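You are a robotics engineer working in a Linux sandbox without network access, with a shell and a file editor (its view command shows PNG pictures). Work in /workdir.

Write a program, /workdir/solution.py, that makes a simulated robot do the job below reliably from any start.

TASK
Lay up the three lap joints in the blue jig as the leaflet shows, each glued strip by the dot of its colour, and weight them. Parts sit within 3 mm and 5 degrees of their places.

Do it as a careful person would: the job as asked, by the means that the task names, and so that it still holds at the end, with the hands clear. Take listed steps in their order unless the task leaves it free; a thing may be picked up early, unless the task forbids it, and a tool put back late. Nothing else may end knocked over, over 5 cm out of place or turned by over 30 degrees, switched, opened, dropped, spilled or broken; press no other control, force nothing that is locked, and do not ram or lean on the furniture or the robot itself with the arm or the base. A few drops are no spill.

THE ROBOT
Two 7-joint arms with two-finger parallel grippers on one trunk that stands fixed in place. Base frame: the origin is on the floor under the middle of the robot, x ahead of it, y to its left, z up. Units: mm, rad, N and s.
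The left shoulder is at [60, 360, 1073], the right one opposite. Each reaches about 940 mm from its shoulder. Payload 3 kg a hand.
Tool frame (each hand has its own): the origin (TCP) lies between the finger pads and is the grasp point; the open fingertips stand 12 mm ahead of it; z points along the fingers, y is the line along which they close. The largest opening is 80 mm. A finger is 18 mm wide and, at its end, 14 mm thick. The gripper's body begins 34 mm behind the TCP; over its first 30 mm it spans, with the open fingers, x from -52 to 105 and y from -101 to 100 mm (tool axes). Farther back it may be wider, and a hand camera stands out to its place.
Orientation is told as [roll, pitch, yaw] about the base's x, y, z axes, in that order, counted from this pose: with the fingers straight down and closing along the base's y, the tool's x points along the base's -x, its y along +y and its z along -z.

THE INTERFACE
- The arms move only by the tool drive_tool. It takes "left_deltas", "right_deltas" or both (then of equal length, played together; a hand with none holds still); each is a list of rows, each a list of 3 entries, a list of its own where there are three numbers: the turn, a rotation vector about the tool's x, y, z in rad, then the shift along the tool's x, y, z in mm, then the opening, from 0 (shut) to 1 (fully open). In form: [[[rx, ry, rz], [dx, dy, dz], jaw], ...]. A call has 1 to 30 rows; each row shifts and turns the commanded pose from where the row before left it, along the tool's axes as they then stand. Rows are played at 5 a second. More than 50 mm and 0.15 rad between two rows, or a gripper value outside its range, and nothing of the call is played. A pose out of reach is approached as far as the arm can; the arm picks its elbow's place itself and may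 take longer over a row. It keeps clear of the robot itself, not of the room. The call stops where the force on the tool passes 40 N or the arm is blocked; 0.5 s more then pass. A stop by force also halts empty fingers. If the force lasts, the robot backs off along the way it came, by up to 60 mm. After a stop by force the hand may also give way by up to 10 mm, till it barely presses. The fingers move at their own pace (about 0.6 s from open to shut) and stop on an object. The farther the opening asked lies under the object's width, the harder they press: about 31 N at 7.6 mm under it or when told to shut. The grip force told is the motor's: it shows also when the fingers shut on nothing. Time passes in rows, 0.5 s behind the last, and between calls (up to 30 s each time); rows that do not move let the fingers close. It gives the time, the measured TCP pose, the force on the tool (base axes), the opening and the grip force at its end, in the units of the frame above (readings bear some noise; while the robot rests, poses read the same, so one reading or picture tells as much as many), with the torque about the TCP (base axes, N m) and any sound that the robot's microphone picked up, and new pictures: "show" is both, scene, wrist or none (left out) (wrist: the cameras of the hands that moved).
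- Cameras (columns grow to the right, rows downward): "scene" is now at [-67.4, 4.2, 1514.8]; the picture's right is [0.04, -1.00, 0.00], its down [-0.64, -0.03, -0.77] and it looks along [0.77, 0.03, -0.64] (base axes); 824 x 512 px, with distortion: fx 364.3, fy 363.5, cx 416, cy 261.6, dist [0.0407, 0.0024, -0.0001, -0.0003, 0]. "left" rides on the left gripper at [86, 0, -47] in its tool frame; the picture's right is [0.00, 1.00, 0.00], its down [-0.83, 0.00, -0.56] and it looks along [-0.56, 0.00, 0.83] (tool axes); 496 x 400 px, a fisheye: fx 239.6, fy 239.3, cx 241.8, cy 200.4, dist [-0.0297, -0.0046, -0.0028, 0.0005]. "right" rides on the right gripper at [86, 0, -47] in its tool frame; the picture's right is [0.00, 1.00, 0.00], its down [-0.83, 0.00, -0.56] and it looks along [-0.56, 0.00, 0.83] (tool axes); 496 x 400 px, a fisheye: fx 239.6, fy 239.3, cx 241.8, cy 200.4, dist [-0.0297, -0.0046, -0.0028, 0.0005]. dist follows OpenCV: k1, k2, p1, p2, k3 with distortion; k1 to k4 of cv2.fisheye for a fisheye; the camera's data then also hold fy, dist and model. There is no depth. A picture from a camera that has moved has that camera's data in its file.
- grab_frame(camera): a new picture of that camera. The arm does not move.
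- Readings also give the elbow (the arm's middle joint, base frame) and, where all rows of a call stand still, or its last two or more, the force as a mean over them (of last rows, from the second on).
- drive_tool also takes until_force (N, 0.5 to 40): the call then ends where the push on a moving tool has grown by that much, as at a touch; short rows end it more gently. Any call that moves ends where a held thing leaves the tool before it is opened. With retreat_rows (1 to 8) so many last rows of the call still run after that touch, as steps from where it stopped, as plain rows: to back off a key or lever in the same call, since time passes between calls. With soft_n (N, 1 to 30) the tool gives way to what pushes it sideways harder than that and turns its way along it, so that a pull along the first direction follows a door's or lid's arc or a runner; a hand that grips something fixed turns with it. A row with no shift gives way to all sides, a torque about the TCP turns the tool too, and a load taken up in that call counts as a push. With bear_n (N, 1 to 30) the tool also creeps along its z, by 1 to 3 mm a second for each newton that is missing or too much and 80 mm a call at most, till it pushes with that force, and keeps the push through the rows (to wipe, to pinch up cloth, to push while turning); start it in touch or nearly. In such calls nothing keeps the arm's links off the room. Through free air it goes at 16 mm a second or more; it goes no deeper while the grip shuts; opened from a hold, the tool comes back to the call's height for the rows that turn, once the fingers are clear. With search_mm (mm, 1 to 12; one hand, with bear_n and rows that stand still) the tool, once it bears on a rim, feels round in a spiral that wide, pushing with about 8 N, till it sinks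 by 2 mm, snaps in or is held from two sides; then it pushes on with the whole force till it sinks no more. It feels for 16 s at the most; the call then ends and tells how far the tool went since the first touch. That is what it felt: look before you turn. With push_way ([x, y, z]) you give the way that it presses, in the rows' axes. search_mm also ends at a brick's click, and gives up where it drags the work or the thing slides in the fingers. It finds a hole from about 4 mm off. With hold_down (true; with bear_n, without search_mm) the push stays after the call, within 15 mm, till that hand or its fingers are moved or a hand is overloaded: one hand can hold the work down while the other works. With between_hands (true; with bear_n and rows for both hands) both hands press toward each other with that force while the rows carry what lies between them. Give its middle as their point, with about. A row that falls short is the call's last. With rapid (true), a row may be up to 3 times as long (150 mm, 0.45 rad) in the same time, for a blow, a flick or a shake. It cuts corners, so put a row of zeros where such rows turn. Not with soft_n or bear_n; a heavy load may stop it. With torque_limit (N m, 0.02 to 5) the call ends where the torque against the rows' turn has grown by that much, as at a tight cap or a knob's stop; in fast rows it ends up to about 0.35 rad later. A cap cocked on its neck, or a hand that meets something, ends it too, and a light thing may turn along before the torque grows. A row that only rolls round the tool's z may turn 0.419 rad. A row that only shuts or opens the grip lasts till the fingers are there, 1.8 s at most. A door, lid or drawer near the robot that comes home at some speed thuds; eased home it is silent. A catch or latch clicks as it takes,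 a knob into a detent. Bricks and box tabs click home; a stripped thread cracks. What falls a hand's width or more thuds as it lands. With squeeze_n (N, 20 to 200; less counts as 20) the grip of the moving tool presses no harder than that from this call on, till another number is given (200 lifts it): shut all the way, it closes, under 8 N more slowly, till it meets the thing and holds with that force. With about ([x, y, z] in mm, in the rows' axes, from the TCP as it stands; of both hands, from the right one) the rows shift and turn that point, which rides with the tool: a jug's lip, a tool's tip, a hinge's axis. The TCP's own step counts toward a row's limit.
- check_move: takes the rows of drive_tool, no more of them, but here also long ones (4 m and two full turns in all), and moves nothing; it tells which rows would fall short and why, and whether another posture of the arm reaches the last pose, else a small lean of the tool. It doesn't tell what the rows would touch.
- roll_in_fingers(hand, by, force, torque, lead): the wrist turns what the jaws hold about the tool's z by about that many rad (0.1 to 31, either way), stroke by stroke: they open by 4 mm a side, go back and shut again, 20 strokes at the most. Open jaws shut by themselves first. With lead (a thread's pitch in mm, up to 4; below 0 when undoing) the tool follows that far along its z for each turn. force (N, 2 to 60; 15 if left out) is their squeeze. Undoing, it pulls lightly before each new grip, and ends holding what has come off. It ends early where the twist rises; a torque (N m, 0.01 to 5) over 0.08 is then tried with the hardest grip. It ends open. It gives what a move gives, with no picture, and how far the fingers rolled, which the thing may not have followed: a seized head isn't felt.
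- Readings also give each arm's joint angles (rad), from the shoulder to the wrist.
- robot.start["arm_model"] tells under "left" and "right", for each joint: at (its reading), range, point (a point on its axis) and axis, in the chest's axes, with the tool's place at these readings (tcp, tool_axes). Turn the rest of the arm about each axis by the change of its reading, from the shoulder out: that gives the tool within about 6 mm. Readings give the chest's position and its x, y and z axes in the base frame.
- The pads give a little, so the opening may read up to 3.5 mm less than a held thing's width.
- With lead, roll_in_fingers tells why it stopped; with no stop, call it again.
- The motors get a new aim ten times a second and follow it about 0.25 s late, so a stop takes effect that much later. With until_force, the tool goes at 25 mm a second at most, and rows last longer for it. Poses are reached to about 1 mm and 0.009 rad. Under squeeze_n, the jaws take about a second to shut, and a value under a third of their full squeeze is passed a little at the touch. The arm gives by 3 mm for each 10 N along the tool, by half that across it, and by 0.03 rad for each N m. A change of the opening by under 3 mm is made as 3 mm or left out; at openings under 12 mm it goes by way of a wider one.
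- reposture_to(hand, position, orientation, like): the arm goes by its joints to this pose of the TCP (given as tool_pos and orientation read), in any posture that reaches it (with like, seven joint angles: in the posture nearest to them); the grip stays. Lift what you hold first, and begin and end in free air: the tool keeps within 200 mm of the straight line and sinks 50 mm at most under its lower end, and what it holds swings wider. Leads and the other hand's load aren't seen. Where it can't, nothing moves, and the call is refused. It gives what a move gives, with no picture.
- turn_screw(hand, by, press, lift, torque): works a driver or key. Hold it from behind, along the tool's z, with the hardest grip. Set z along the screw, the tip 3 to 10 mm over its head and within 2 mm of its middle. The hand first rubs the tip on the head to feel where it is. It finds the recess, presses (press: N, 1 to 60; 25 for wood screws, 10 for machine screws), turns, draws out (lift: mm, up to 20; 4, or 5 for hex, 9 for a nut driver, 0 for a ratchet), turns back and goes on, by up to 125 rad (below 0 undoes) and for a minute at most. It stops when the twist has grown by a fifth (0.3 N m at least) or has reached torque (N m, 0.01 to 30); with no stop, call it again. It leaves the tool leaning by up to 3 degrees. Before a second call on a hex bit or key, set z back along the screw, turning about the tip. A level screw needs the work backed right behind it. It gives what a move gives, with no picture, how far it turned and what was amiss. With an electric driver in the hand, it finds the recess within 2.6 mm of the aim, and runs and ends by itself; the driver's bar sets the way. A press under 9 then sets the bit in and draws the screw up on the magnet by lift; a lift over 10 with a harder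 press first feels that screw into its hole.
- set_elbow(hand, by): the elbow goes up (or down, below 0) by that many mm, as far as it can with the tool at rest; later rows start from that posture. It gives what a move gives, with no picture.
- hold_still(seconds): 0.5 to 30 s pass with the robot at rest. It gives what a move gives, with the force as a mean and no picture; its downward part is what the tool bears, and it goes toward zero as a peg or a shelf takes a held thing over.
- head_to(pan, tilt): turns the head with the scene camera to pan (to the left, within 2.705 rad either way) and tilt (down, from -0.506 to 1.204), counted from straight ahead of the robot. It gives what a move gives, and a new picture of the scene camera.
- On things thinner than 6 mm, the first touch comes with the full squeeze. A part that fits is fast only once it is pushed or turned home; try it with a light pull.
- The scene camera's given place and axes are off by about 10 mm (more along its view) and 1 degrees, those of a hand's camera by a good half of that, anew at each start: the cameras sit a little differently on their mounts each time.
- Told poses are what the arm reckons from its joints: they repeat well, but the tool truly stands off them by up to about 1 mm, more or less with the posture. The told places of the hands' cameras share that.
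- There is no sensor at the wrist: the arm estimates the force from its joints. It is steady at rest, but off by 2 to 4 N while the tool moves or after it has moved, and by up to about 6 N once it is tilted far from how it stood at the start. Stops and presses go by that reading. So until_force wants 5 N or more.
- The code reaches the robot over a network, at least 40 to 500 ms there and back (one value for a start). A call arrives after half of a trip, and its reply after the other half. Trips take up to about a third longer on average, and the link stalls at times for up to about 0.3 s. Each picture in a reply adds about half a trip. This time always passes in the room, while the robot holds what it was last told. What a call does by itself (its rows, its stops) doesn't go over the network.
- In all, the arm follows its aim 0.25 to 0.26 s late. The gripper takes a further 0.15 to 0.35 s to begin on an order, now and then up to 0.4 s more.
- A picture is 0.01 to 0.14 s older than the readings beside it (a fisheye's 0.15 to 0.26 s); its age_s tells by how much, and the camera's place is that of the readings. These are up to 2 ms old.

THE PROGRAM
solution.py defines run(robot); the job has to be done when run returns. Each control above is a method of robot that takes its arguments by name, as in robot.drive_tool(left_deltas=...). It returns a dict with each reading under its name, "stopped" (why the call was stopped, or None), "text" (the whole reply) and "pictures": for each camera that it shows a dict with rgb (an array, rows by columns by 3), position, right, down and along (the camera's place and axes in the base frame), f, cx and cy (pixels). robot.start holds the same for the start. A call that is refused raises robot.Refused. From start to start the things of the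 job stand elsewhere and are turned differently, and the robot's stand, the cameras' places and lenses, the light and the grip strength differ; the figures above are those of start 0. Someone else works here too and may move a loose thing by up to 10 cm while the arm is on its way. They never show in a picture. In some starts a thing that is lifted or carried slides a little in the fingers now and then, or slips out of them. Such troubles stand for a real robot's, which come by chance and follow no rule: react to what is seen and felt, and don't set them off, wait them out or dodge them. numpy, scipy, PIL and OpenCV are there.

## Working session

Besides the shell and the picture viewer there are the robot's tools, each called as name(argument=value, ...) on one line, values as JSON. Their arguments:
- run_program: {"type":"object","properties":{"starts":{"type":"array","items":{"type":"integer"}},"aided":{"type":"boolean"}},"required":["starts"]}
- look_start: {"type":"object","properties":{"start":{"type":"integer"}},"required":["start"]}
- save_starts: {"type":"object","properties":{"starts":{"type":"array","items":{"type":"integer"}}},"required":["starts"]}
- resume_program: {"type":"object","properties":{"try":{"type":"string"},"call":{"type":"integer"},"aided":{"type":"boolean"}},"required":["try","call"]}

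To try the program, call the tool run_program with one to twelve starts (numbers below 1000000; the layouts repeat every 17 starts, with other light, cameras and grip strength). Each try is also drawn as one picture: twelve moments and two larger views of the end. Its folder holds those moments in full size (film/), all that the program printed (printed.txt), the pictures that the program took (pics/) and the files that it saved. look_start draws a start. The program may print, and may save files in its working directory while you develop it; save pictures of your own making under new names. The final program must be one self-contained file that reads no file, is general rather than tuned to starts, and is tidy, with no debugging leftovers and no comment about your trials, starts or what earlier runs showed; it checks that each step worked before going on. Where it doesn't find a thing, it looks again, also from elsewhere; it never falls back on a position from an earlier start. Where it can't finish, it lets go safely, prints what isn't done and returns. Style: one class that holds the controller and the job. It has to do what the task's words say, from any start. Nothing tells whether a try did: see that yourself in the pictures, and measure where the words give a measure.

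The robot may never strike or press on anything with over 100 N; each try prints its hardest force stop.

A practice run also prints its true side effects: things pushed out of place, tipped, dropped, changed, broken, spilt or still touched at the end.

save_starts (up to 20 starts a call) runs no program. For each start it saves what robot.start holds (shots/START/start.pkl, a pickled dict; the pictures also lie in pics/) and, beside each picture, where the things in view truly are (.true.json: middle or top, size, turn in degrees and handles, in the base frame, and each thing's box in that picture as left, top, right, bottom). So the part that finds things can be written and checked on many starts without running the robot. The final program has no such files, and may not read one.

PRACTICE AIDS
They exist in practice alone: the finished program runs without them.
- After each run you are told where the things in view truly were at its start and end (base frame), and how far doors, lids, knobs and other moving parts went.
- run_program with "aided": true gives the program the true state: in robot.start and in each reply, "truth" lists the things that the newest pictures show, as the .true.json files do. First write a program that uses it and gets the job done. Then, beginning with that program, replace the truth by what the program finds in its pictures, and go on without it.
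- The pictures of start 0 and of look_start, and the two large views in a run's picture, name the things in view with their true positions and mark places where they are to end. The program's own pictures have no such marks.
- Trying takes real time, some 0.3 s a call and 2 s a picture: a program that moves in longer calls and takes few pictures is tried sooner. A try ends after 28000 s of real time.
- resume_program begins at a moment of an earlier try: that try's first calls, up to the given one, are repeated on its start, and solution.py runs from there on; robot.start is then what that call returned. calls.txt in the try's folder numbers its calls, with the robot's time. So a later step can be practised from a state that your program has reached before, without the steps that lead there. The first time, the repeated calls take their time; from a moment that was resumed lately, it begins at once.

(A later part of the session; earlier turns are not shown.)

```bash
cd /workdir; python dev/brief.py 028 | cut -c1-420; grep -n -B12 -A8 "NOT THERE.*40" runs/028_start129/log.txt | cut -c1-250 | head -60
```

```text
## 028_start115  cal0.20 SCAN cal0.21 SCAN
   guide bar: r c2.8 o-0 r0 p-5 y0 | <v77 bar 0.59> <v78 bar 0.57> 1.7 1.1 <v80 bar 0.62> 0.4 <v81 bar 0.61> <v81 bar 0.59> sunk 0.2 0.4 lies 0.6
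   weight green: r c5.8 o-1 r0 p-15 y0 | !!slid v85 [-0.26 -0.04 0.10 | -1.0 -1.5 0.0] 1.3 1.3 1.0 <v90 bare 0.45> <v90 bare 0.50> <v90 bare 0.48> sunk 1.2 1.2 lies 0.5
   weight orange: r c2.6 o-1 r0 p-10 y0 | 0.1 <v97 bare 0.49> <v97 bare 0.50> <v97 bare 0.49> sunk 1.4 1.4 lies 0.9
   weight silver: r c2.8 o-1 r0 p-10 y0 | <v101 bare 0.67> 0.8 <v104 bare 0.59> <v104 bare 0.62> <v104 bare 0.46> sunk 1.4 1.4 lies 0.8
## 028_start124  cal0.18 SCAN cal0.18 SCAN
   weight orange: r c2.6 o-1 r0 p-10 y0 | 0.9 0.5 <v95 bare 0.49> <v95 bare 0.51> <v95 bare 0.51> sunk 1.5 1.5 lies 1.3
## 028_start125  cal0.19 SCAN cal0.15 SCAN
   guide bar: r c1.6 o0 r0 p-0 y0 | <v78 bar 0.67> 1.0 <v79 bar 0.66> <v79 bar 0.43> 0.8 <v80 bar 0.65> <v80 bar 0.66> sunk -0.2 1.1 lies 0.5
   weight orange: r c0.2 o0 r0 p-0 y0 | <v91 bare 0.17> <v91 bare 0.17> !!slid v91 [0.67 0.65 -18.94 | -0.4 1.8 0.0] 4.0 0.6 stop <v93 bare 0.61> <v93 bare 0.61> <v93 bare 0.58> sunk 1.2 1.2 lies 0.3
   weight silver: r c0.2 o0 r0 p-0 y0 | <v97 bare 0.33> <v97 bare 0.33> !!slid v97 [0.83 0.39 -10.96 | 0.1 1.8 0.0] 0.6 <v99 bare 0.54> <v99 bare 0.52> <v99 bare 0.53> sunk 1.3 1.3 lies 1.1
## 028_start126  cal0.25 SCAN cal0.32 SCAN
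## 028_start127  cal0.20 SCAN cal0.17 SCAN
   weight orange: r c0.2 o0 r0 p-0 y0 | 0.2 <v94 bare 0.61> <v94 bare 0.64> <v94 bare 0.59> sunk 0.7 0.7 lies 0.7
   weight silver: r c0.2 o0 r0 p-0 y0 | 0.2 <v101 bare 0.60> <v101 bare 0.60> <v101 bare 0.60> sunk 0.5 0.5 lies 1.1
   The three lap joints are laid up and weighted. !!unwound [-0.03, 0.126, 0.033, 1.754, -0.009, 1.265, 0.002]
## 028_start128  cal0.17 SCAN cal0.29 SCAN
   plain green strip: r c2.8 o14 r0 p-0 y180 | <v56 strip 0.66> 0.8 <v57 strip 0.55> <v57 strip 0.60> <v57 strip 0.67> sunk 0.2 0.5 lies 0.7
   guide bar: r c1.6 o0 r0 p-0 y0 | STOP( stopped in row 3 (right hand): the held thing left the tool; the commanded pose is now the measured one ) SCAN r c0.6 o0 r0 p-0 y0 | <v81 bar 0.62> <v81 bar 0.62> <v81 bar 0.58> <v82 bar 0.67> 0.9 1.0 <v84 bar 0.66> 0.6 <v85 bar 0.59> <v85 bar 0.61> sunk -0.2 0.1 lies 0.5
   weight silver: r c0.1 o0 r0 p-0 y0 | <v105 bare 0.62> 0.4 <v106 bare 0.59> <v106 bare 0.58> <v106 bare 0.58> sunk 0.7 0.7 lies 1.2
## 028_start129  cal0.29 SCAN cal0.25 SCAN
   disc green: r c12.7 o-1 r-3 p-5 y0 | !!slid v36 [-4.10 0.83 19.47 | 0.5 13.5 -0.7] !!unworkable !!set aside stop stop SCAN r c56.5 o-2 r0 p10 y0 | STOP( stopped in row 1 (right hand): the force on the tool passed its limit at 40 N (the readings are from after the ) 0.6 sunk 0.6 0.6 lies 0.5
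   guide bar: r c4.8 o-1 r0 p-10 y0 | <v83 bar 0.32> <v83 bar 0.32> <v83 bar 0.67> !!slid v83 [-0.21 0.10 -3.84 | -2.5 -0.1 -0.4] 1.3 0.4 <v86 bar 0.54> sunk 0.4 0.5 <v87 close 0.64> lies 0.8
   weight orange: r c2.7 o-1 r0 p-10 y0 | 0.4 <v100 bare 0.60> <v100 bare 0.61> <v100 bare 0.47> sunk 1.1 1.1 lies 0.9
   weight silver: r c1.4 o-0 r0 p-5 y0 | 1.2 1.0 0.8 <v109 bare 0.61> <v109 bare 0.48> <v109 bare 0.48> sunk 0.6 0.6 lies 0.9
## 028_start130  cal0.18 SCAN cal0.26 SCAN
   plain silver strip: l c5.4 o14 r0 p-0 y0 | STOP( stopped in row 15 (left hand): the held thing left the tool; the commanded pose is now the measured one ) SCAN l c6.1 o6 r0 p-0 y0 | 0.4 sunk -0.5 0.3 lies 0.4
   guide bar: r c1.9 o0 r0 p-0 y0 | <v83 bar 0.59> <v83 bar 0.59> !!slid v83 [2.15 -0.30 -0.35 | 0.0 0.0 0.0] 1.3 0.7 <v86 bar 0.67> sunk -0.7 -0.1 lies 0.7
   weight green: r c2.6 o-1 r0 p-10 y0 | <v92 bare 0.67> <v92 bare 0.66> <v92 bare 0.64> 0.3 <v93 bare 0.61> <v93 bare 0.63> sunk 1.4 1.4 lies 1.3
   weight orange: r c0.2 o0 r0 p-0 y0 | 0.5 <v100 bare 0.57> <v100 bare 0.57> <v100 bare 0.57> sunk 0.9 0.9 lies 1.2
   weight silver: r c0.2 o0 r0 p-0 y0 | 0.3 <v107 bare 0.60> <v107 bare 0.62> <v107 bare 0.57> sunk 0.9 0.9 lies 1.4
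## 028_start131  cal0.14 SCAN cal0.24 SCAN
   weight green: r c6.0 o-1 r0 p-15 y0 | 0.2 <v87 bare 0.51> <v87 bare 0.49> <v87 bare 0.38> sunk 1.0 1.0 lies 1.5
## 028_start132  cal0.16 SCAN cal0.28 SCAN
   plain green strip: r c25.5 o19 r4 p35 y2 | <v54 strip 0.58> <v54 strip 0.58> !!slid v54 [0.57 1.02 -10.08 | 2.2 -15.7 -0.9] 0.7 sunk -0.6 0.0 lies 1.0
   plain orange strip: l c12.2 o11 r0 p20 y180 | !!unwound [-0.019, 0.126, 0.019, 1.754, -0.002, 1.26, 0.003] 0.5 sunk 0.5 0.8 lies 0.7
   weight green: r c6.0 o-1 r0 p-15 y0 | 0.5 <v85 bare 0.52> <v85 bare 0.50> <v85 bare 0.52> sunk 1.1 1.1 lies 0.9
   weight orange: r c2.6 o-1 r0 p-10 y0 | 0.1 <v92 bare 0.56> <v92 bare 0.57> <v92 bare 0.59> sunk 1.4 1.4 lies 0.9
   weight silver: r c3.0 o-1 r0 p-10 y0 | 0.5 <v99 bare 0.50> <v99 bare 0.59> <v99 bare 0.49> sunk 1.2 1.2 lies 1.2
## 028_start133  cal0.17 SCAN cal0.17 SCAN
   plain green strip: r c2.1 o14 r0 p-0 y180 | <v55 strip 0.63> <v55 strip 0.56> <v55 strip 0.66> 2.2 <v57 strip 0.67> 0.7 stop <v58 strip 0.67> <v58 strip 0.67> <v58 strip 0.66> stop <v59 strip 0.63> sunk NOT 5.1 7.4 <v60 strip 0.53> <v60 strip 0.62> 1.9 2.5 0.3 stop <v63 strip 0.63> <v63 strip 0.67> stop <v64 strip 0.63> sunk 1.2 1.8 lies 0.8
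   guide bar: r c1.8 o0 r0 p-0 y0 | <v82 bar 0.66> <v83 bar 0.58> <v83 bar 0.67> <v83 bar 0.61> 0.5 sunk 0.1 0.3 lies 0.6
   weight silver: r c0.2 o0 r0 p-0 y0 | 0.4 <v106 bare 0.67> <v106 bare 0.58> sunk 0.6 0.6 lies 0.9
## 028_start134  cal0.20 SCAN cal0.19 SCAN
197-   t256.8 r [768.70 -279.70 999.10 | 0.2 5.8 0.0] miss [-1.  -1.2 -1.   4.   1.   0. ] F [-0.8, -0.6, 1.0] w 79.8 sp 58 q [ 0.28  0.67 -0.24  1.28  0.17  1.32  0.03]  
198-   t260.3 r [702.60 -305.50 979.40 | -0.3 -17.3 17.6] miss [-1.2 -0.4 -0.7 -5.  -2.   7. ] F [1.7, 1.0, 1.0] w 79.8 sp 213 q [ 0.26  0.28 -0.18  2.05  0.22  0.53 -0.39]  
199-   t264.2 r [783.40 -288.00 959.60 | -0.2 -0.0 57.4] miss [-0.9 -1.1 -0.5 -4.   0.   2. ] F [-1.4, -1.3, 1.2] w 79.8 sp 74 q [ 0.17  0.67 -0.09  1.39  0.06  1.09 -0.93]  
200-  detect [ 789.74 -278.5 ] v40 7.7s lacking []
201-      disc None False [796.85 -267.73 840.18 | 0.0 0.0 -1.0] sup 0.96 True
202-  TAKE right cost 56.5 grip [-2.27 0.00 11.08 | 0.0 10.0 0.0] spins 198 306 part [796.85 -267.73 840.57 | 0.0 -0.0 -1.0]
203-   t278.0 r [783.20 -287.70 959.30 | -0.2 -0.1 57.3] miss [-1.1 -0.8 -0.8 -4.  -2.   0. ] F [-1.1, -0.7, 1.1] w 79.8 sp 75 q [ 0.17  0.67 -0.09  1.39  0.06  1.09 -0.93]  
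204-   t283.9 r [798.30 -266.70 929.30 | 0.4 10.0 -162.6] miss [-0.7  0.4 -0.2  7.  -0.5  7.3] F [0.1, 0.5, 2.4] w 33.4 sp 96 q [-0.15  0.7   0.34  1.51 -0.26  0.81 -3.18]  
205-    v41 fit disc [797.37 -267.38 840.37 | 0.0 -0.0 -1.0] d [-0.48 0.35 -0.20 | 0.0 -0.0 0.0] sup 1.00 [1. 1.]
206-   t288.2 r [799.60 -267.50 873.00 | -0.1 10.2 -162.9] miss [-0.4 -0.4 -0.5  6.7  3.5  2.3] F [0.8, 0.8, 0.9] w 33.4 sp 97 q [-0.12  0.78  0.3   1.51 -0.26  0.71 -3.18]  
207-   t290.8 r [799.70 -266.20 861.80 | -0.1 10.2 -162.9] miss [-0.3 -0.1 -0.7  6.7  3.5  2.3] F [0.3, 0.9, 1.4] w 33.4 sp 96 q [-0.12  0.8   0.29  1.51 -0.27  0.69 -3.18]  
208-   t293.3 r [799.60 -267.20 851.60 | 0.0 10.2 -163.0] miss [-0.4 -0.1  3.1  8.7  3.5  0.3] F [-2.2, 0.6, 6.3] w 33.4 sp 96 q [-0.12  0.82  0.29  1.51 -0.27  0.68 -3.17]  
209:   t294.6 r [799.80 -268.10 851.90 | 0.0 10.3 -163.2] miss [0. 0. 0. 0. 0. 0.] F [0.2, 0.2, 2.4] w 22.8 sp 96 q [-0.12  0.81  0.29  1.51 -0.27  0.68 -3.17] NOT THERE stopped in row 1 (right hand): the force on the tool passed its limit at 40 N (t
210-  taken
211-   t296.4 r [800.10 -268.30 876.00 | 0.0 10.2 -163.2] miss [ 0.3 -0.2 -0.3  0.  -2.   1. ] F [0.8, 0.2, -0.4] w 22.5 sp 96 q [-0.13  0.78  0.3   1.51 -0.27  0.71 -3.17]  
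212-   t300.5 r [811.30 -31.50 891.00 | -0.1 10.2 -143.9] miss [-0.  -1.1  0.4 -2.   3.5  3.7] F [-0.2, -0.7, 1.2] w 22.5 sp 22 q [ 0.2   1.07  0.39  0.95 -0.35  1.   -3.24]  
213-      truth spacer disc [809.0, -31.0, 879.0] -61.0 1 [877.0, 880.0]
214-    v43 fit disc [808.67 -31.64 879.50 | -0.1 0.2 -143.8] d [-0.05 -0.22 -0.18 | -0.0 -0.0 -0.0] sup 1.00 [1. 1.]
215-    v43 fit disc [808.67 -31.64 879.50 | -0.1 0.2 -143.8] d [-0.05 -0.22 -0.18 | -0.0 -0.0 -0.0] sup 1.00 [1. 1.]
216-    v43 fit close jig [759.65 49.73 853.26 | -0.1 0.0 -90.1] d [-0.06 -0.01 -0.06 | -0.1 0.0 0.0] sup 0.82 26
217-   t303.0 r [811.60 -31.00 882.30 | -0.1 10.2 -143.9] miss [-0.7 -0.6  0.7 -2.   3.5  3.7] F [0.8, 1.0, 2.4] w 22.5 sp 21 q [ 0.2   1.09  0.39  0.94 -0.35  0.99 -3.24]  
```

```bash
cd /workdir; sed -n 172,196p runs/028_start129/log.txt | cut -c1-200 | sed 's/ q \[.*\]//' ; grep -A45 "LAY plain green" runs/028_start133/log.txt | grep -E "truth|fit strip|misfit|sunk" | cut -c1-160; python - <<'E'
import cv2,numpy as np
ims=[cv2.imread(f'/workdir/runs/028_start{s}/v{k:03d}.jpg')[160:760,140:860] for s,k in ((129,35),(129,36),(133,55),(133,57))]
cv2.imwrite('/workdir/dev/a.png',cv2.resize(np.vstack([np.hstack(ims[:2]),np.hstack(ims[2:])]),None,fx=.8,fy=.8,interpolation=cv2.INTER_AREA))
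E
```

```text
   t225.0 r [784.90 -283.70 854.40 | -3.1 -5.0 54.5] miss [-1.2  0.1  0.8 -1.4  0.1 -4.5] F [0.2, 0.4, 1.9] w 32.4 sp 98  
   t226.4 r [784.80 -283.80 853.50 | -3.1 -5.0 54.5] miss [-1.3  0.  -0.1 -1.4  0.1 -4.5] F [0.8, -0.1, 1.5] w 22.8 sp 98  
  taken
   t228.1 r [784.80 -284.00 875.20 | -3.0 -5.0 54.5] miss [-1.3 -0.2  0.3  0.6  0.1 -4.5] F [0.0, 0.2, 0.5] w 22.8 sp 98  
   t232.4 r [808.20 -32.30 886.80 | -2.9 -5.1 89.6] miss [-0.5 -0.7  0.8  1.6 -1.9 -6.3] F [-0.1, -0.6, 1.1] w 22.8 sp 7  
      truth spacer disc [808.0, -33.0, 881.0] -34.0 2 [879.0, 883.0]
    v36 fit disc [808.02 -32.27 881.83 | 0.1 -0.1 89.4] d [0.26 0.47 0.85 | 0.0 0.1 0.0] sup 0.82 [0.8 0.8]
    v36 fit disc [808.02 -32.27 881.83 | 0.1 -0.1 89.4] d [0.26 0.47 0.85 | 0.0 0.1 0.0] sup 0.82 [0.8 0.8]
    v36 fit disc [807.64 -36.69 900.43 | 0.6 13.2 88.6] d [0.70 -0.20 -0.19 | 0.6 -0.3 -0.0] sup 1.00 [1. 1.]
   !!slid v36 [-4.10 0.83 19.47 | 0.5 13.5 -0.7]
    v36 fit close jig [759.66 49.67 853.32 | -0.0 -0.1 -90.1] d [-0.03 0.22 -0.95 | -0.0 -0.1 0.2] sup 0.76 27
   !!unworkable
   !!set aside
   t234.9 r [808.20 -32.30 886.70 | -2.9 -5.2 89.6] miss [-0.5 -0.7  0.   1.6 -3.9 -6.3] F [0.2, -0.2, 0.5] w 22.8 sp 7  
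   t235.9 r [807.10 -33.10 887.20 | -2.9 -5.2 89.6] miss [-1.1 -0.8  0.5  0.   0.   0. ] F [0.7, 0.2, 0.3] w 22.8 sp 9  
      truth spacer disc [807.0, -34.0, 882.0] -34.0 2 [880.0, 884.0]
    v37 fit disc [806.54 -37.47 900.98 | 0.6 13.3 88.6] d [0.00 -0.01 -0.36 | 0.0 0.0 -0.0] sup 1.00 [1. 1.]
    v37 fit disc [806.54 -37.47 900.98 | 0.6 13.3 88.6] d [0.00 -0.01 -0.36 | 0.0 0.0 -0.0] sup 1.00 [1. 1.]
   t238.3 r [807.10 -33.00 887.60 | -2.9 -5.2 89.6] miss [-1.1 -0.7  0.9  0.   0.   0. ] F [0.7, 0.4, 0.4] w 22.8 sp 9  
   t242.1 r [788.30 -279.10 901.80 | -3.7 -18.6 55.5] miss [-1.4 -0.6  0.7  4.5 -2.7  0.8] F [0.9, 0.8, 1.7] w 22.8 sp 124  
   t245.4 r [790.80 -278.00 854.00 | -4.1 -18.4 55.2] miss [0. 0. 0. 0. 0. 0.] F [0.4, -0.1, 3.2] w 22.8 sp 121 NOT THERE stopped in row 6 (right hand): t
   t247.2 r [790.30 -278.00 854.00 | -4.1 -18.4 55.2] miss [0. 0. 0. 0. 0. 0.] F [0.0, 0.3, 2.7] w 22.8 sp 121 NOT THERE stopped in row 5 (right hand): th
   t248.6 r [790.00 -277.90 854.50 | -4.1 -18.5 55.2] miss [-0.3  0.1  0.5  1.  -2.   0. ] F [1.9, 0.7, 3.1] w 32.4 sp 121  
   t251.0 r [790.10 -278.70 894.00 | -4.1 -18.4 55.2] miss [-0.2 -0.7  0.   1.   0.   0. ] F [0.2, 1.0, 0.3] w 32.7 sp 123  
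   t252.2 r [790.10 -278.30 932.00 | -4.1 -18.4 55.2] miss [-0.2 -0.3 -0.6  1.   0.   0. ] F [1.5, 0.7, 0.4] w 32.7 sp 122  
    v52 fit strip [626.08 155.29 847.40 | -0.0 -0.1 -92.6] d [-1.12 0.14 -1.18 | -0.0 -0.1 -1.0] sup 1.00 [1. 1. 1. 1. 1.]
    v53 fit strip [625.92 155.36 847.27 | -0.0 0.1 -92.5] d [-1.06 -0.16 -1.31 | -0.0 0.1 0.1] sup 0.99 [1.  1.  1.  1.  0.9]
      truth plain laminate strip [761.0, -96.0, 884.0] -90.0 6 [878.0, 891.0]
    v54 fit strip [760.29 -96.19 888.11 | 0.0 -0.9 -90.2] d [0.06 -0.06 -0.32 | 0.0 -1.0 0.1] sup 0.73 [0.4 0.5 1.  0.9 0.9]
    v54 fit strip [760.29 -96.19 888.11 | 0.0 -0.9 -90.2] d [0.06 -0.06 -0.32 | 0.0 -1.0 0.1] sup 0.73 [0.4 0.5 1.  0.9 0.9]
    v54 fit strip [760.54 -97.66 884.44 | 1.2 -6.3 -90.6] d [-1.71 0.19 -1.02 | 1.1 0.5 -0.4] sup 0.75 [1.  1.  1.  0.2 0.5]
      truth plain laminate strip [760.0, -94.0, 870.0] -90.0 5 [865.0, 876.0]
    v55 fit strip [759.87 -93.41 874.88 | 0.1 1.7 -89.5] d [-0.66 -0.29 0.40 | 0.1 0.7 0.7] sup 0.63 [0.5 0.3 1.  0.4 0.9]
    v55 fit strip [760.17 -93.89 874.03 | 0.1 0.1 -90.0] d [-0.23 0.07 -0.11 | 0.0 0.1 0.2] sup 0.56 [0.5 0.6 0.9 0.  0.8]
    v55 fit strip [760.50 -93.56 870.47 | 0.2 -5.1 -90.5] d [-1.55 0.34 -0.05 | 0.2 0.7 -0.3] sup 0.66 [1.  1.  0.4 0.  0.9]
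      truth plain laminate strip [761.0, -95.0, 866.0] -91.0 7 [859.0, 873.0]
    v56 fit strip [761.28 -95.40 869.36 | 0.2 -1.6 -91.8] d [-0.08 0.60 -0.47 | 0.2 -1.3 -0.7] sup 0.76 [0.9 1.  1.  0.1 0.8]
    v56 fit strip [760.05 -94.72 870.39 | -0.1 0.4 -89.9] d [-0.08 -0.35 0.17 | -0.1 0.0 0.4] sup 0.70 [0.8 0.9 1.  0.  0.9]
    v56 fit strip [760.84 -96.68 866.51 | 1.1 -6.0 -91.3] d [-0.97 0.18 -0.45 | 1.1 1.2 -0.2] sup 0.71 [1.  1.  1.  0.1 0.4]
      misfit 2.22 [1.13 0.88 10.76 | 0.2 -1.6 -1.5]
      truth plain laminate strip [761.0, -94.0, 867.0] -90.0 5 [861.0, 873.0]
    v57 fit strip [760.40 -94.26 871.72 | 0.2 0.9 -89.7] d [-0.42 -0.04 0.20 | 0.2 0.1 0.0] sup 0.68 [0.8 0.8 1.  0.  0.8]
    v57 fit strip [761.27 -94.58 870.70 | 0.4 -0.7 -91.0] d [-0.01 0.23 -0.35 | 0.2 -0.2 -0.5] sup 0.67 [0.8 0.8 1.  0.  0.8]
    v57 fit strip [760.66 -94.20 867.74 | -0.8 -5.2 -90.1] d [-2.64 0.23 -0.70 | -0.8 0.8 -0.4] sup 0.69 [1.  0.9 0.5 0.  1. ]
      misfit 0.71 [-0.08 0.27 13.27 | 0.2 0.9 0.6]
      truth plain laminate strip [761.0, -94.0, 861.0] -89.0 4 [857.0, 866.0]
    v58 fit strip [761.40 -95.04 865.06 | 0.2 1.2 -90.9] d [0.19 0.58 -0.15 | 0.3 -0.0 -1.2] sup 0.67 [0.8 1.  0.9 0.  0.7]
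    v58 fit strip [761.43 -94.06 865.07 | 0.0 0.9 -90.9] d [-0.35 0.65 -0.36 | -0.1 -0.4 -1.3] sup 0.67 [0.8 1.  0.8 0.  0.8]
    v58 fit strip [760.64 -96.05 861.83 | 1.2 -3.4 -89.9] d [0.21 -0.19 -0.20 | 1.2 -0.0 -0.2] sup 0.66 [1.  1.  1.  0.  0.3]
      truth plain laminate strip [760.0, -94.0, 861.0] -89.0 3 [857.0, 865.0]
    v59 fit strip [761.24 -94.87 864.54 | 0.3 1.4 -90.9] d [0.13 0.58 -0.20 | 0.2 0.1 -1.1] sup 0.73 [0.7 0.9 1.  0.  1. ]
```

View /workdir/dev/a.png

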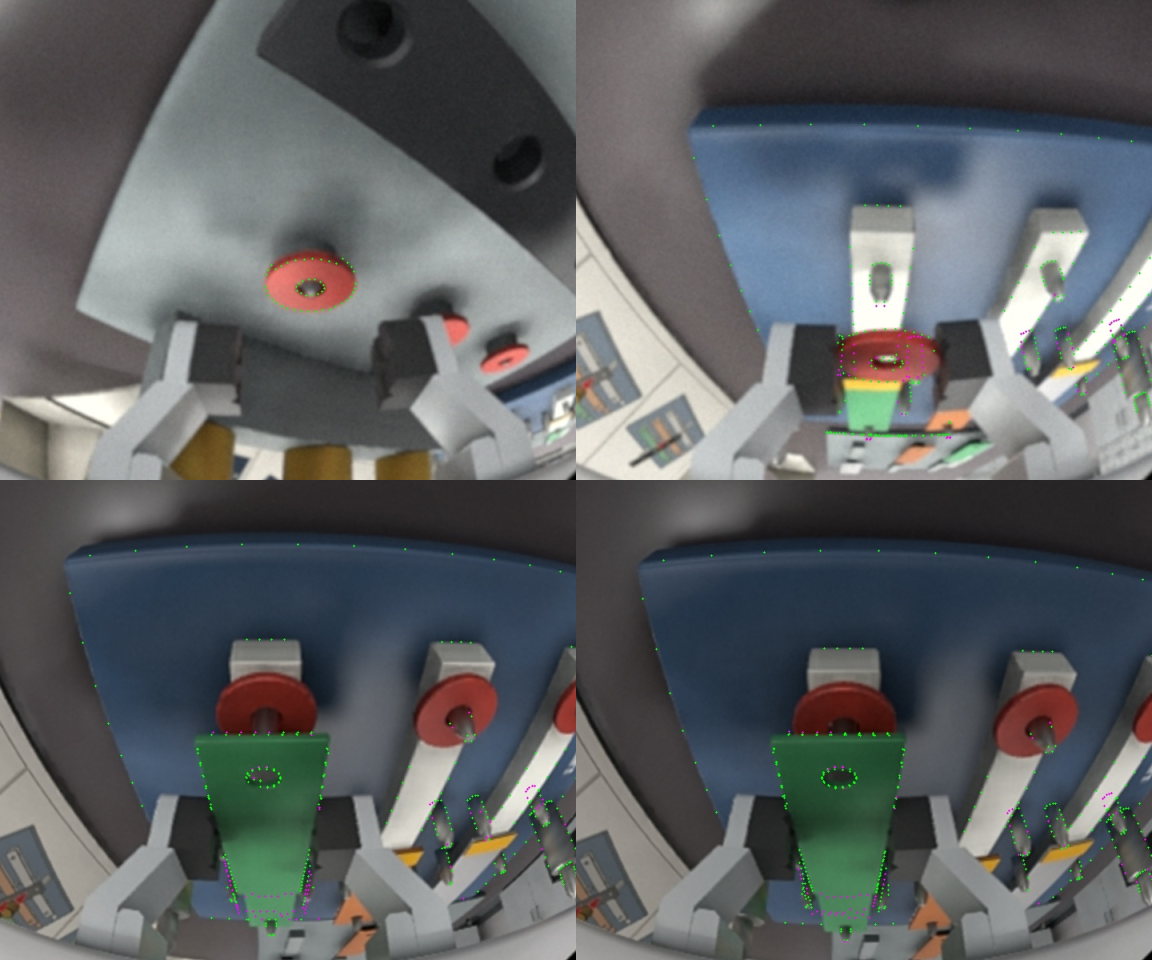

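```bash
cd /workdir; ls; wc -l src/*.py; cat dev/build.sh; cat dev/ed.py; grep -n "def " src/*.py
```

```text
dev
pics
runs
shots
solution.py
src
start0
  153 src/00_head.py
   25 src/10_init.py
  148 src/20_body.py
  278 src/30_vision.py
  128 src/35_jig.py
  220 src/40_find.py
  228 src/50_plan.py
  320 src/60_job.py
    4 src/90_run.py
 1504 total
#!/bin/bash
cd /workdir
if [ "$1" = final ]; then cat src/*.py > solution.py; else cat src/[0-8]*.py dev/debug.py $2 > solution.py; fi
python -m pyflakes solution.py 2>/dev/null; python -c "import ast;ast.parse(open('solution.py').read())"; wc -l solution.py
def sub(path, old, new, count=1):
    s=open(path).read(); assert old in s, (path, old[:60]); open(path,'w').write(s.replace(old,new,count))
def between(path, a, b, new):
    s=open(path).read(); i=s.index(a); j=s.index(b,i) if b else len(s); open(path,'w').write(s[:i]+new+s[j:])
H,I,B,V,J,F,P,O=['/workdir/src/'+n+'.py' for n in ('00_head','10_init','20_body','30_vision','35_jig','40_find','50_plan','60_job')]
D='/workdir/dev/debug.py'
src/00_head.py:68:def pose(x=0.0, y=0.0, z=0.0, roll=0.0, pitch=0.0, yaw=0.0):
src/00_head.py:76:def numbers(frame):
src/00_head.py:82:def apply(frame, points):
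src/00_head.py:86:def inverse(frame):
src/00_head.py:90:def raised(frame, by):
src/00_head.py:94:def unit(vectors):
src/00_head.py:98:def wrap(angle):
src/00_head.py:102:def line(start, end, count):
src/00_head.py:109:def arc(x, y, z, radius, count, middle=0.0, half=np.pi):
src/00_head.py:116:def oblong(y, z, a, b, along, across):
src/00_head.py:122:def trunk(x, y, radius, top, foot, eye, count):
src/00_head.py:131:def corners(low, high):
src/00_head.py:135:def solid(frame, a, b, is_round=False, height=0.0):
src/00_head.py:141:def gap(one, other):
src/00_head.py:146:def tilt(frame):
src/00_head.py:150:def levelled(frame):
src/10_init.py:4:    def __init__(self, robot):
src/20_body.py:4:    def tool_pose(reply, hand):
src/20_body.py:8:    def tool(self):
src/20_body.py:12:    def hand_boxes(narrow, wide):
src/20_body.py:23:    def reach(hand, tool):
src/20_body.py:29:    def stance(self, hand, tool):
src/20_body.py:37:    def within_reach(self, stance):
src/20_body.py:45:    def path(self, stances, step):
src/20_body.py:57:    def drive(self, stances, step=38.0, **options):
src/20_body.py:75:    def nudge(self, tool, **options):
src/20_body.py:81:    def rise(self, by, step=15.0):
src/20_body.py:84:    def lower(self, by, step=3.0, force=8.0):
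src/20_body.py:88:    def safe_height(self, stance):
src/20_body.py:97:    def travel(self, tool, opening=FULL_OPENING):
src/20_body.py:108:    def unwind(self):
src/20_body.py:121:    def carry(self, tool):
src/20_body.py:132:    def set_opening(self, opening):
src/20_body.py:136:    def look(self):
src/20_body.py:140:    def park(self):
src/20_body.py:144:    def use(self, hand):
src/30_vision.py:3:    def make_view(self, reply, camera):
src/30_vision.py:23:    def project(view, points, eye=None):
src/30_vision.py:40:    def visible(self, view, points, screens=()):
src/30_vision.py:58:    def pixels(image, at):
src/30_vision.py:62:    def colours(self, view, frame, spots):
src/30_vision.py:68:    def from_above(self, view, middle, height, size, step):
src/30_vision.py:76:    def slopes(image, blur):
src/30_vision.py:83:    def edge_worth(slopes, tx, ty):
src/30_vision.py:92:    def tint(colours):
src/30_vision.py:106:    def face_tint(self, views, frame, spots):
src/30_vision.py:112:    def jig_outline(eye, close):
src/30_vision.py:127:    def weight_outline(eye, stem):
src/30_vision.py:139:    def outline(self, kind, eye):
src/30_vision.py:149:    def samples(self, view, kind, frame, screens, lower=False):
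src/30_vision.py:170:    def edges(self, view, kind, frame, reach, screens=()):
src/30_vision.py:191:    def misses(self, view, found, frame, eye=None):
src/30_vision.py:196:    def solve(errors, values, spread, scale):
src/30_vision.py:206:    def fit(self, kind, frame, views, spread, screens=(), reaches=(4, 2.5, 2)):
src/30_vision.py:221:    def best_of(self, kind, frames, views, screens=(), blur=1.2):
src/30_vision.py:239:    def climb(self, kind, frame, views, spread, screens=()):
src/30_vision.py:250:    def around(frame, **ranges):
src/30_vision.py:255:    def sweep(self, kind, view, middle, rest, count):
src/35_jig.py:3:    def spot_jig(self, view, middle, size):
src/35_jig.py:22:    def match_jig(self, view, guess):
src/35_jig.py:34:    def calibrate(self, views, jigs):
src/35_jig.py:40:        def errors(v):
src/35_jig.py:49:    def glimpse_jig(self):
src/35_jig.py:58:    def look_at(self, spot, yaw, pitch, back, height):
src/35_jig.py:66:    def measure_jig(self, guess):
src/35_jig.py:92:    def find_leaflet(self, views):
src/35_jig.py:110:    def list_seats(self, views):
src/35_jig.py:117:        def seat(name, kind, place, clear_at, colour=None, glued=False):
src/40_find.py:3:    def glue_step(self, views, frame):
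src/40_find.py:14:    def colour_of(self, kind, frame, views):
src/40_find.py:27:    def looks(kind, frame):
src/40_find.py:32:    def apart(kind, one, other):
src/40_find.py:39:    def screen(kind, frame):
src/40_find.py:45:    def clutter(self, parts):
src/40_find.py:51:    def identify(self, kind, guess, views, others=None):
src/40_find.py:71:    def plausible(self, part, views):
src/40_find.py:80:    def like_rail(self, part):
src/40_find.py:85:    def same(self, part, other, least, views):
src/40_find.py:93:    def distinct(self, parts, views=()):
src/40_find.py:102:    def detect(self, views, middle):
src/40_find.py:114:    def detect_fallen(self, seat, views, middle, others):
src/40_find.py:131:    def scan(self, spot, turn=0.0, seat=None):
src/40_find.py:141:    def survey(self, views, spot, seat):
src/40_find.py:155:    def at_home(self, part):
src/40_find.py:159:    def note(self, found, before, spot):
src/40_find.py:173:    def keep(self, parts):
src/40_find.py:181:    def trust(self, part):
src/40_find.py:187:    def sort(thing):
src/40_find.py:190:    def parts_for(self, seat):
src/40_find.py:193:    def lacking(self, thing, least=0.72):
src/40_find.py:198:    def rounds(self):
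src/40_find.py:203:    def note_fixtures(self):
src/50_plan.py:3:    def laid(self):
src/50_plan.py:8:    def block(kind, frame):
src/50_plan.py:13:    def middle(kind, frame):
src/50_plan.py:18:    def heading(part):
src/50_plan.py:23:    def footing(self):
src/50_plan.py:36:    def ground(self, margin, without=None):
src/50_plan.py:41:    def height_map(self, blocks, margin):
src/50_plan.py:51:    def surface(low, high, step):
src/50_plan.py:57:    def hand_cloud(self, kind=None):
src/50_plan.py:64:    def gaps(heights, points):
src/50_plan.py:69:    def clearance(self, heights, points):
src/50_plan.py:73:    def body(cls, kind):
src/50_plan.py:81:    def settle(self, part):
src/50_plan.py:88:    def fingertips(tool):
src/50_plan.py:91:    def pose_cost(self, hand, tool, cloud, grounds):
src/50_plan.py:111:    def list_grips(kind):
src/50_plan.py:140:    def upright(kind, grip):
src/50_plan.py:145:    def best_spot(self, hand, kind, frames, grip, cloud, grounds):
src/50_plan.py:151:    def free_stands(self, kind, without=None):
src/50_plan.py:159:    def free_beds(self, without):
src/50_plan.py:169:    def plan(self, part, goal=None):
src/50_plan.py:191:    def roomy_shifts(self, part):
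src/50_plan.py:212:    def plan_drag(self, part):
src/60_job.py:3:    def refind(self, part, views):
src/60_job.py:18:    def holding(self):
src/60_job.py:22:    def take(self, plan):
src/60_job.py:27:        def grasp():
src/60_job.py:53:    def drag(self, plan):
src/60_job.py:64:    def let_go(self):
src/60_job.py:70:    def see_load(self, view):
src/60_job.py:91:    def set_aside(self):
src/60_job.py:110:    def screens(self, view, but=None):
src/60_job.py:119:    def see_jig(self, view):
src/60_job.py:126:    def seek_jig(self):
src/60_job.py:139:    def seat_pose(self, seat, view):
src/60_job.py:151:    def offsets(kind, frame, goal):
src/60_job.py:157:    def heights(self, goal):
src/60_job.py:160:    def misfit(self, kind, frame, goal):
src/60_job.py:163:    def workable(self, goal):
src/60_job.py:170:    def approach(self, seat, spin):
src/60_job.py:173:    def align(self, seat, spin, shift):
src/60_job.py:194:    def sink(self, seat, goal):
src/60_job.py:207:    def put(self, seat, spin):
src/60_job.py:222:    def inspect(self, seat, spin):
src/60_job.py:239:    def prepare(self):
src/60_job.py:259:    def choose(self, seat):
src/60_job.py:276:    def attempt(self, seat, plan):
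src/60_job.py:293:    def lay(self, seat):
src/60_job.py:308:    def run(self):
src/90_run.py:3:def run(robot):
```

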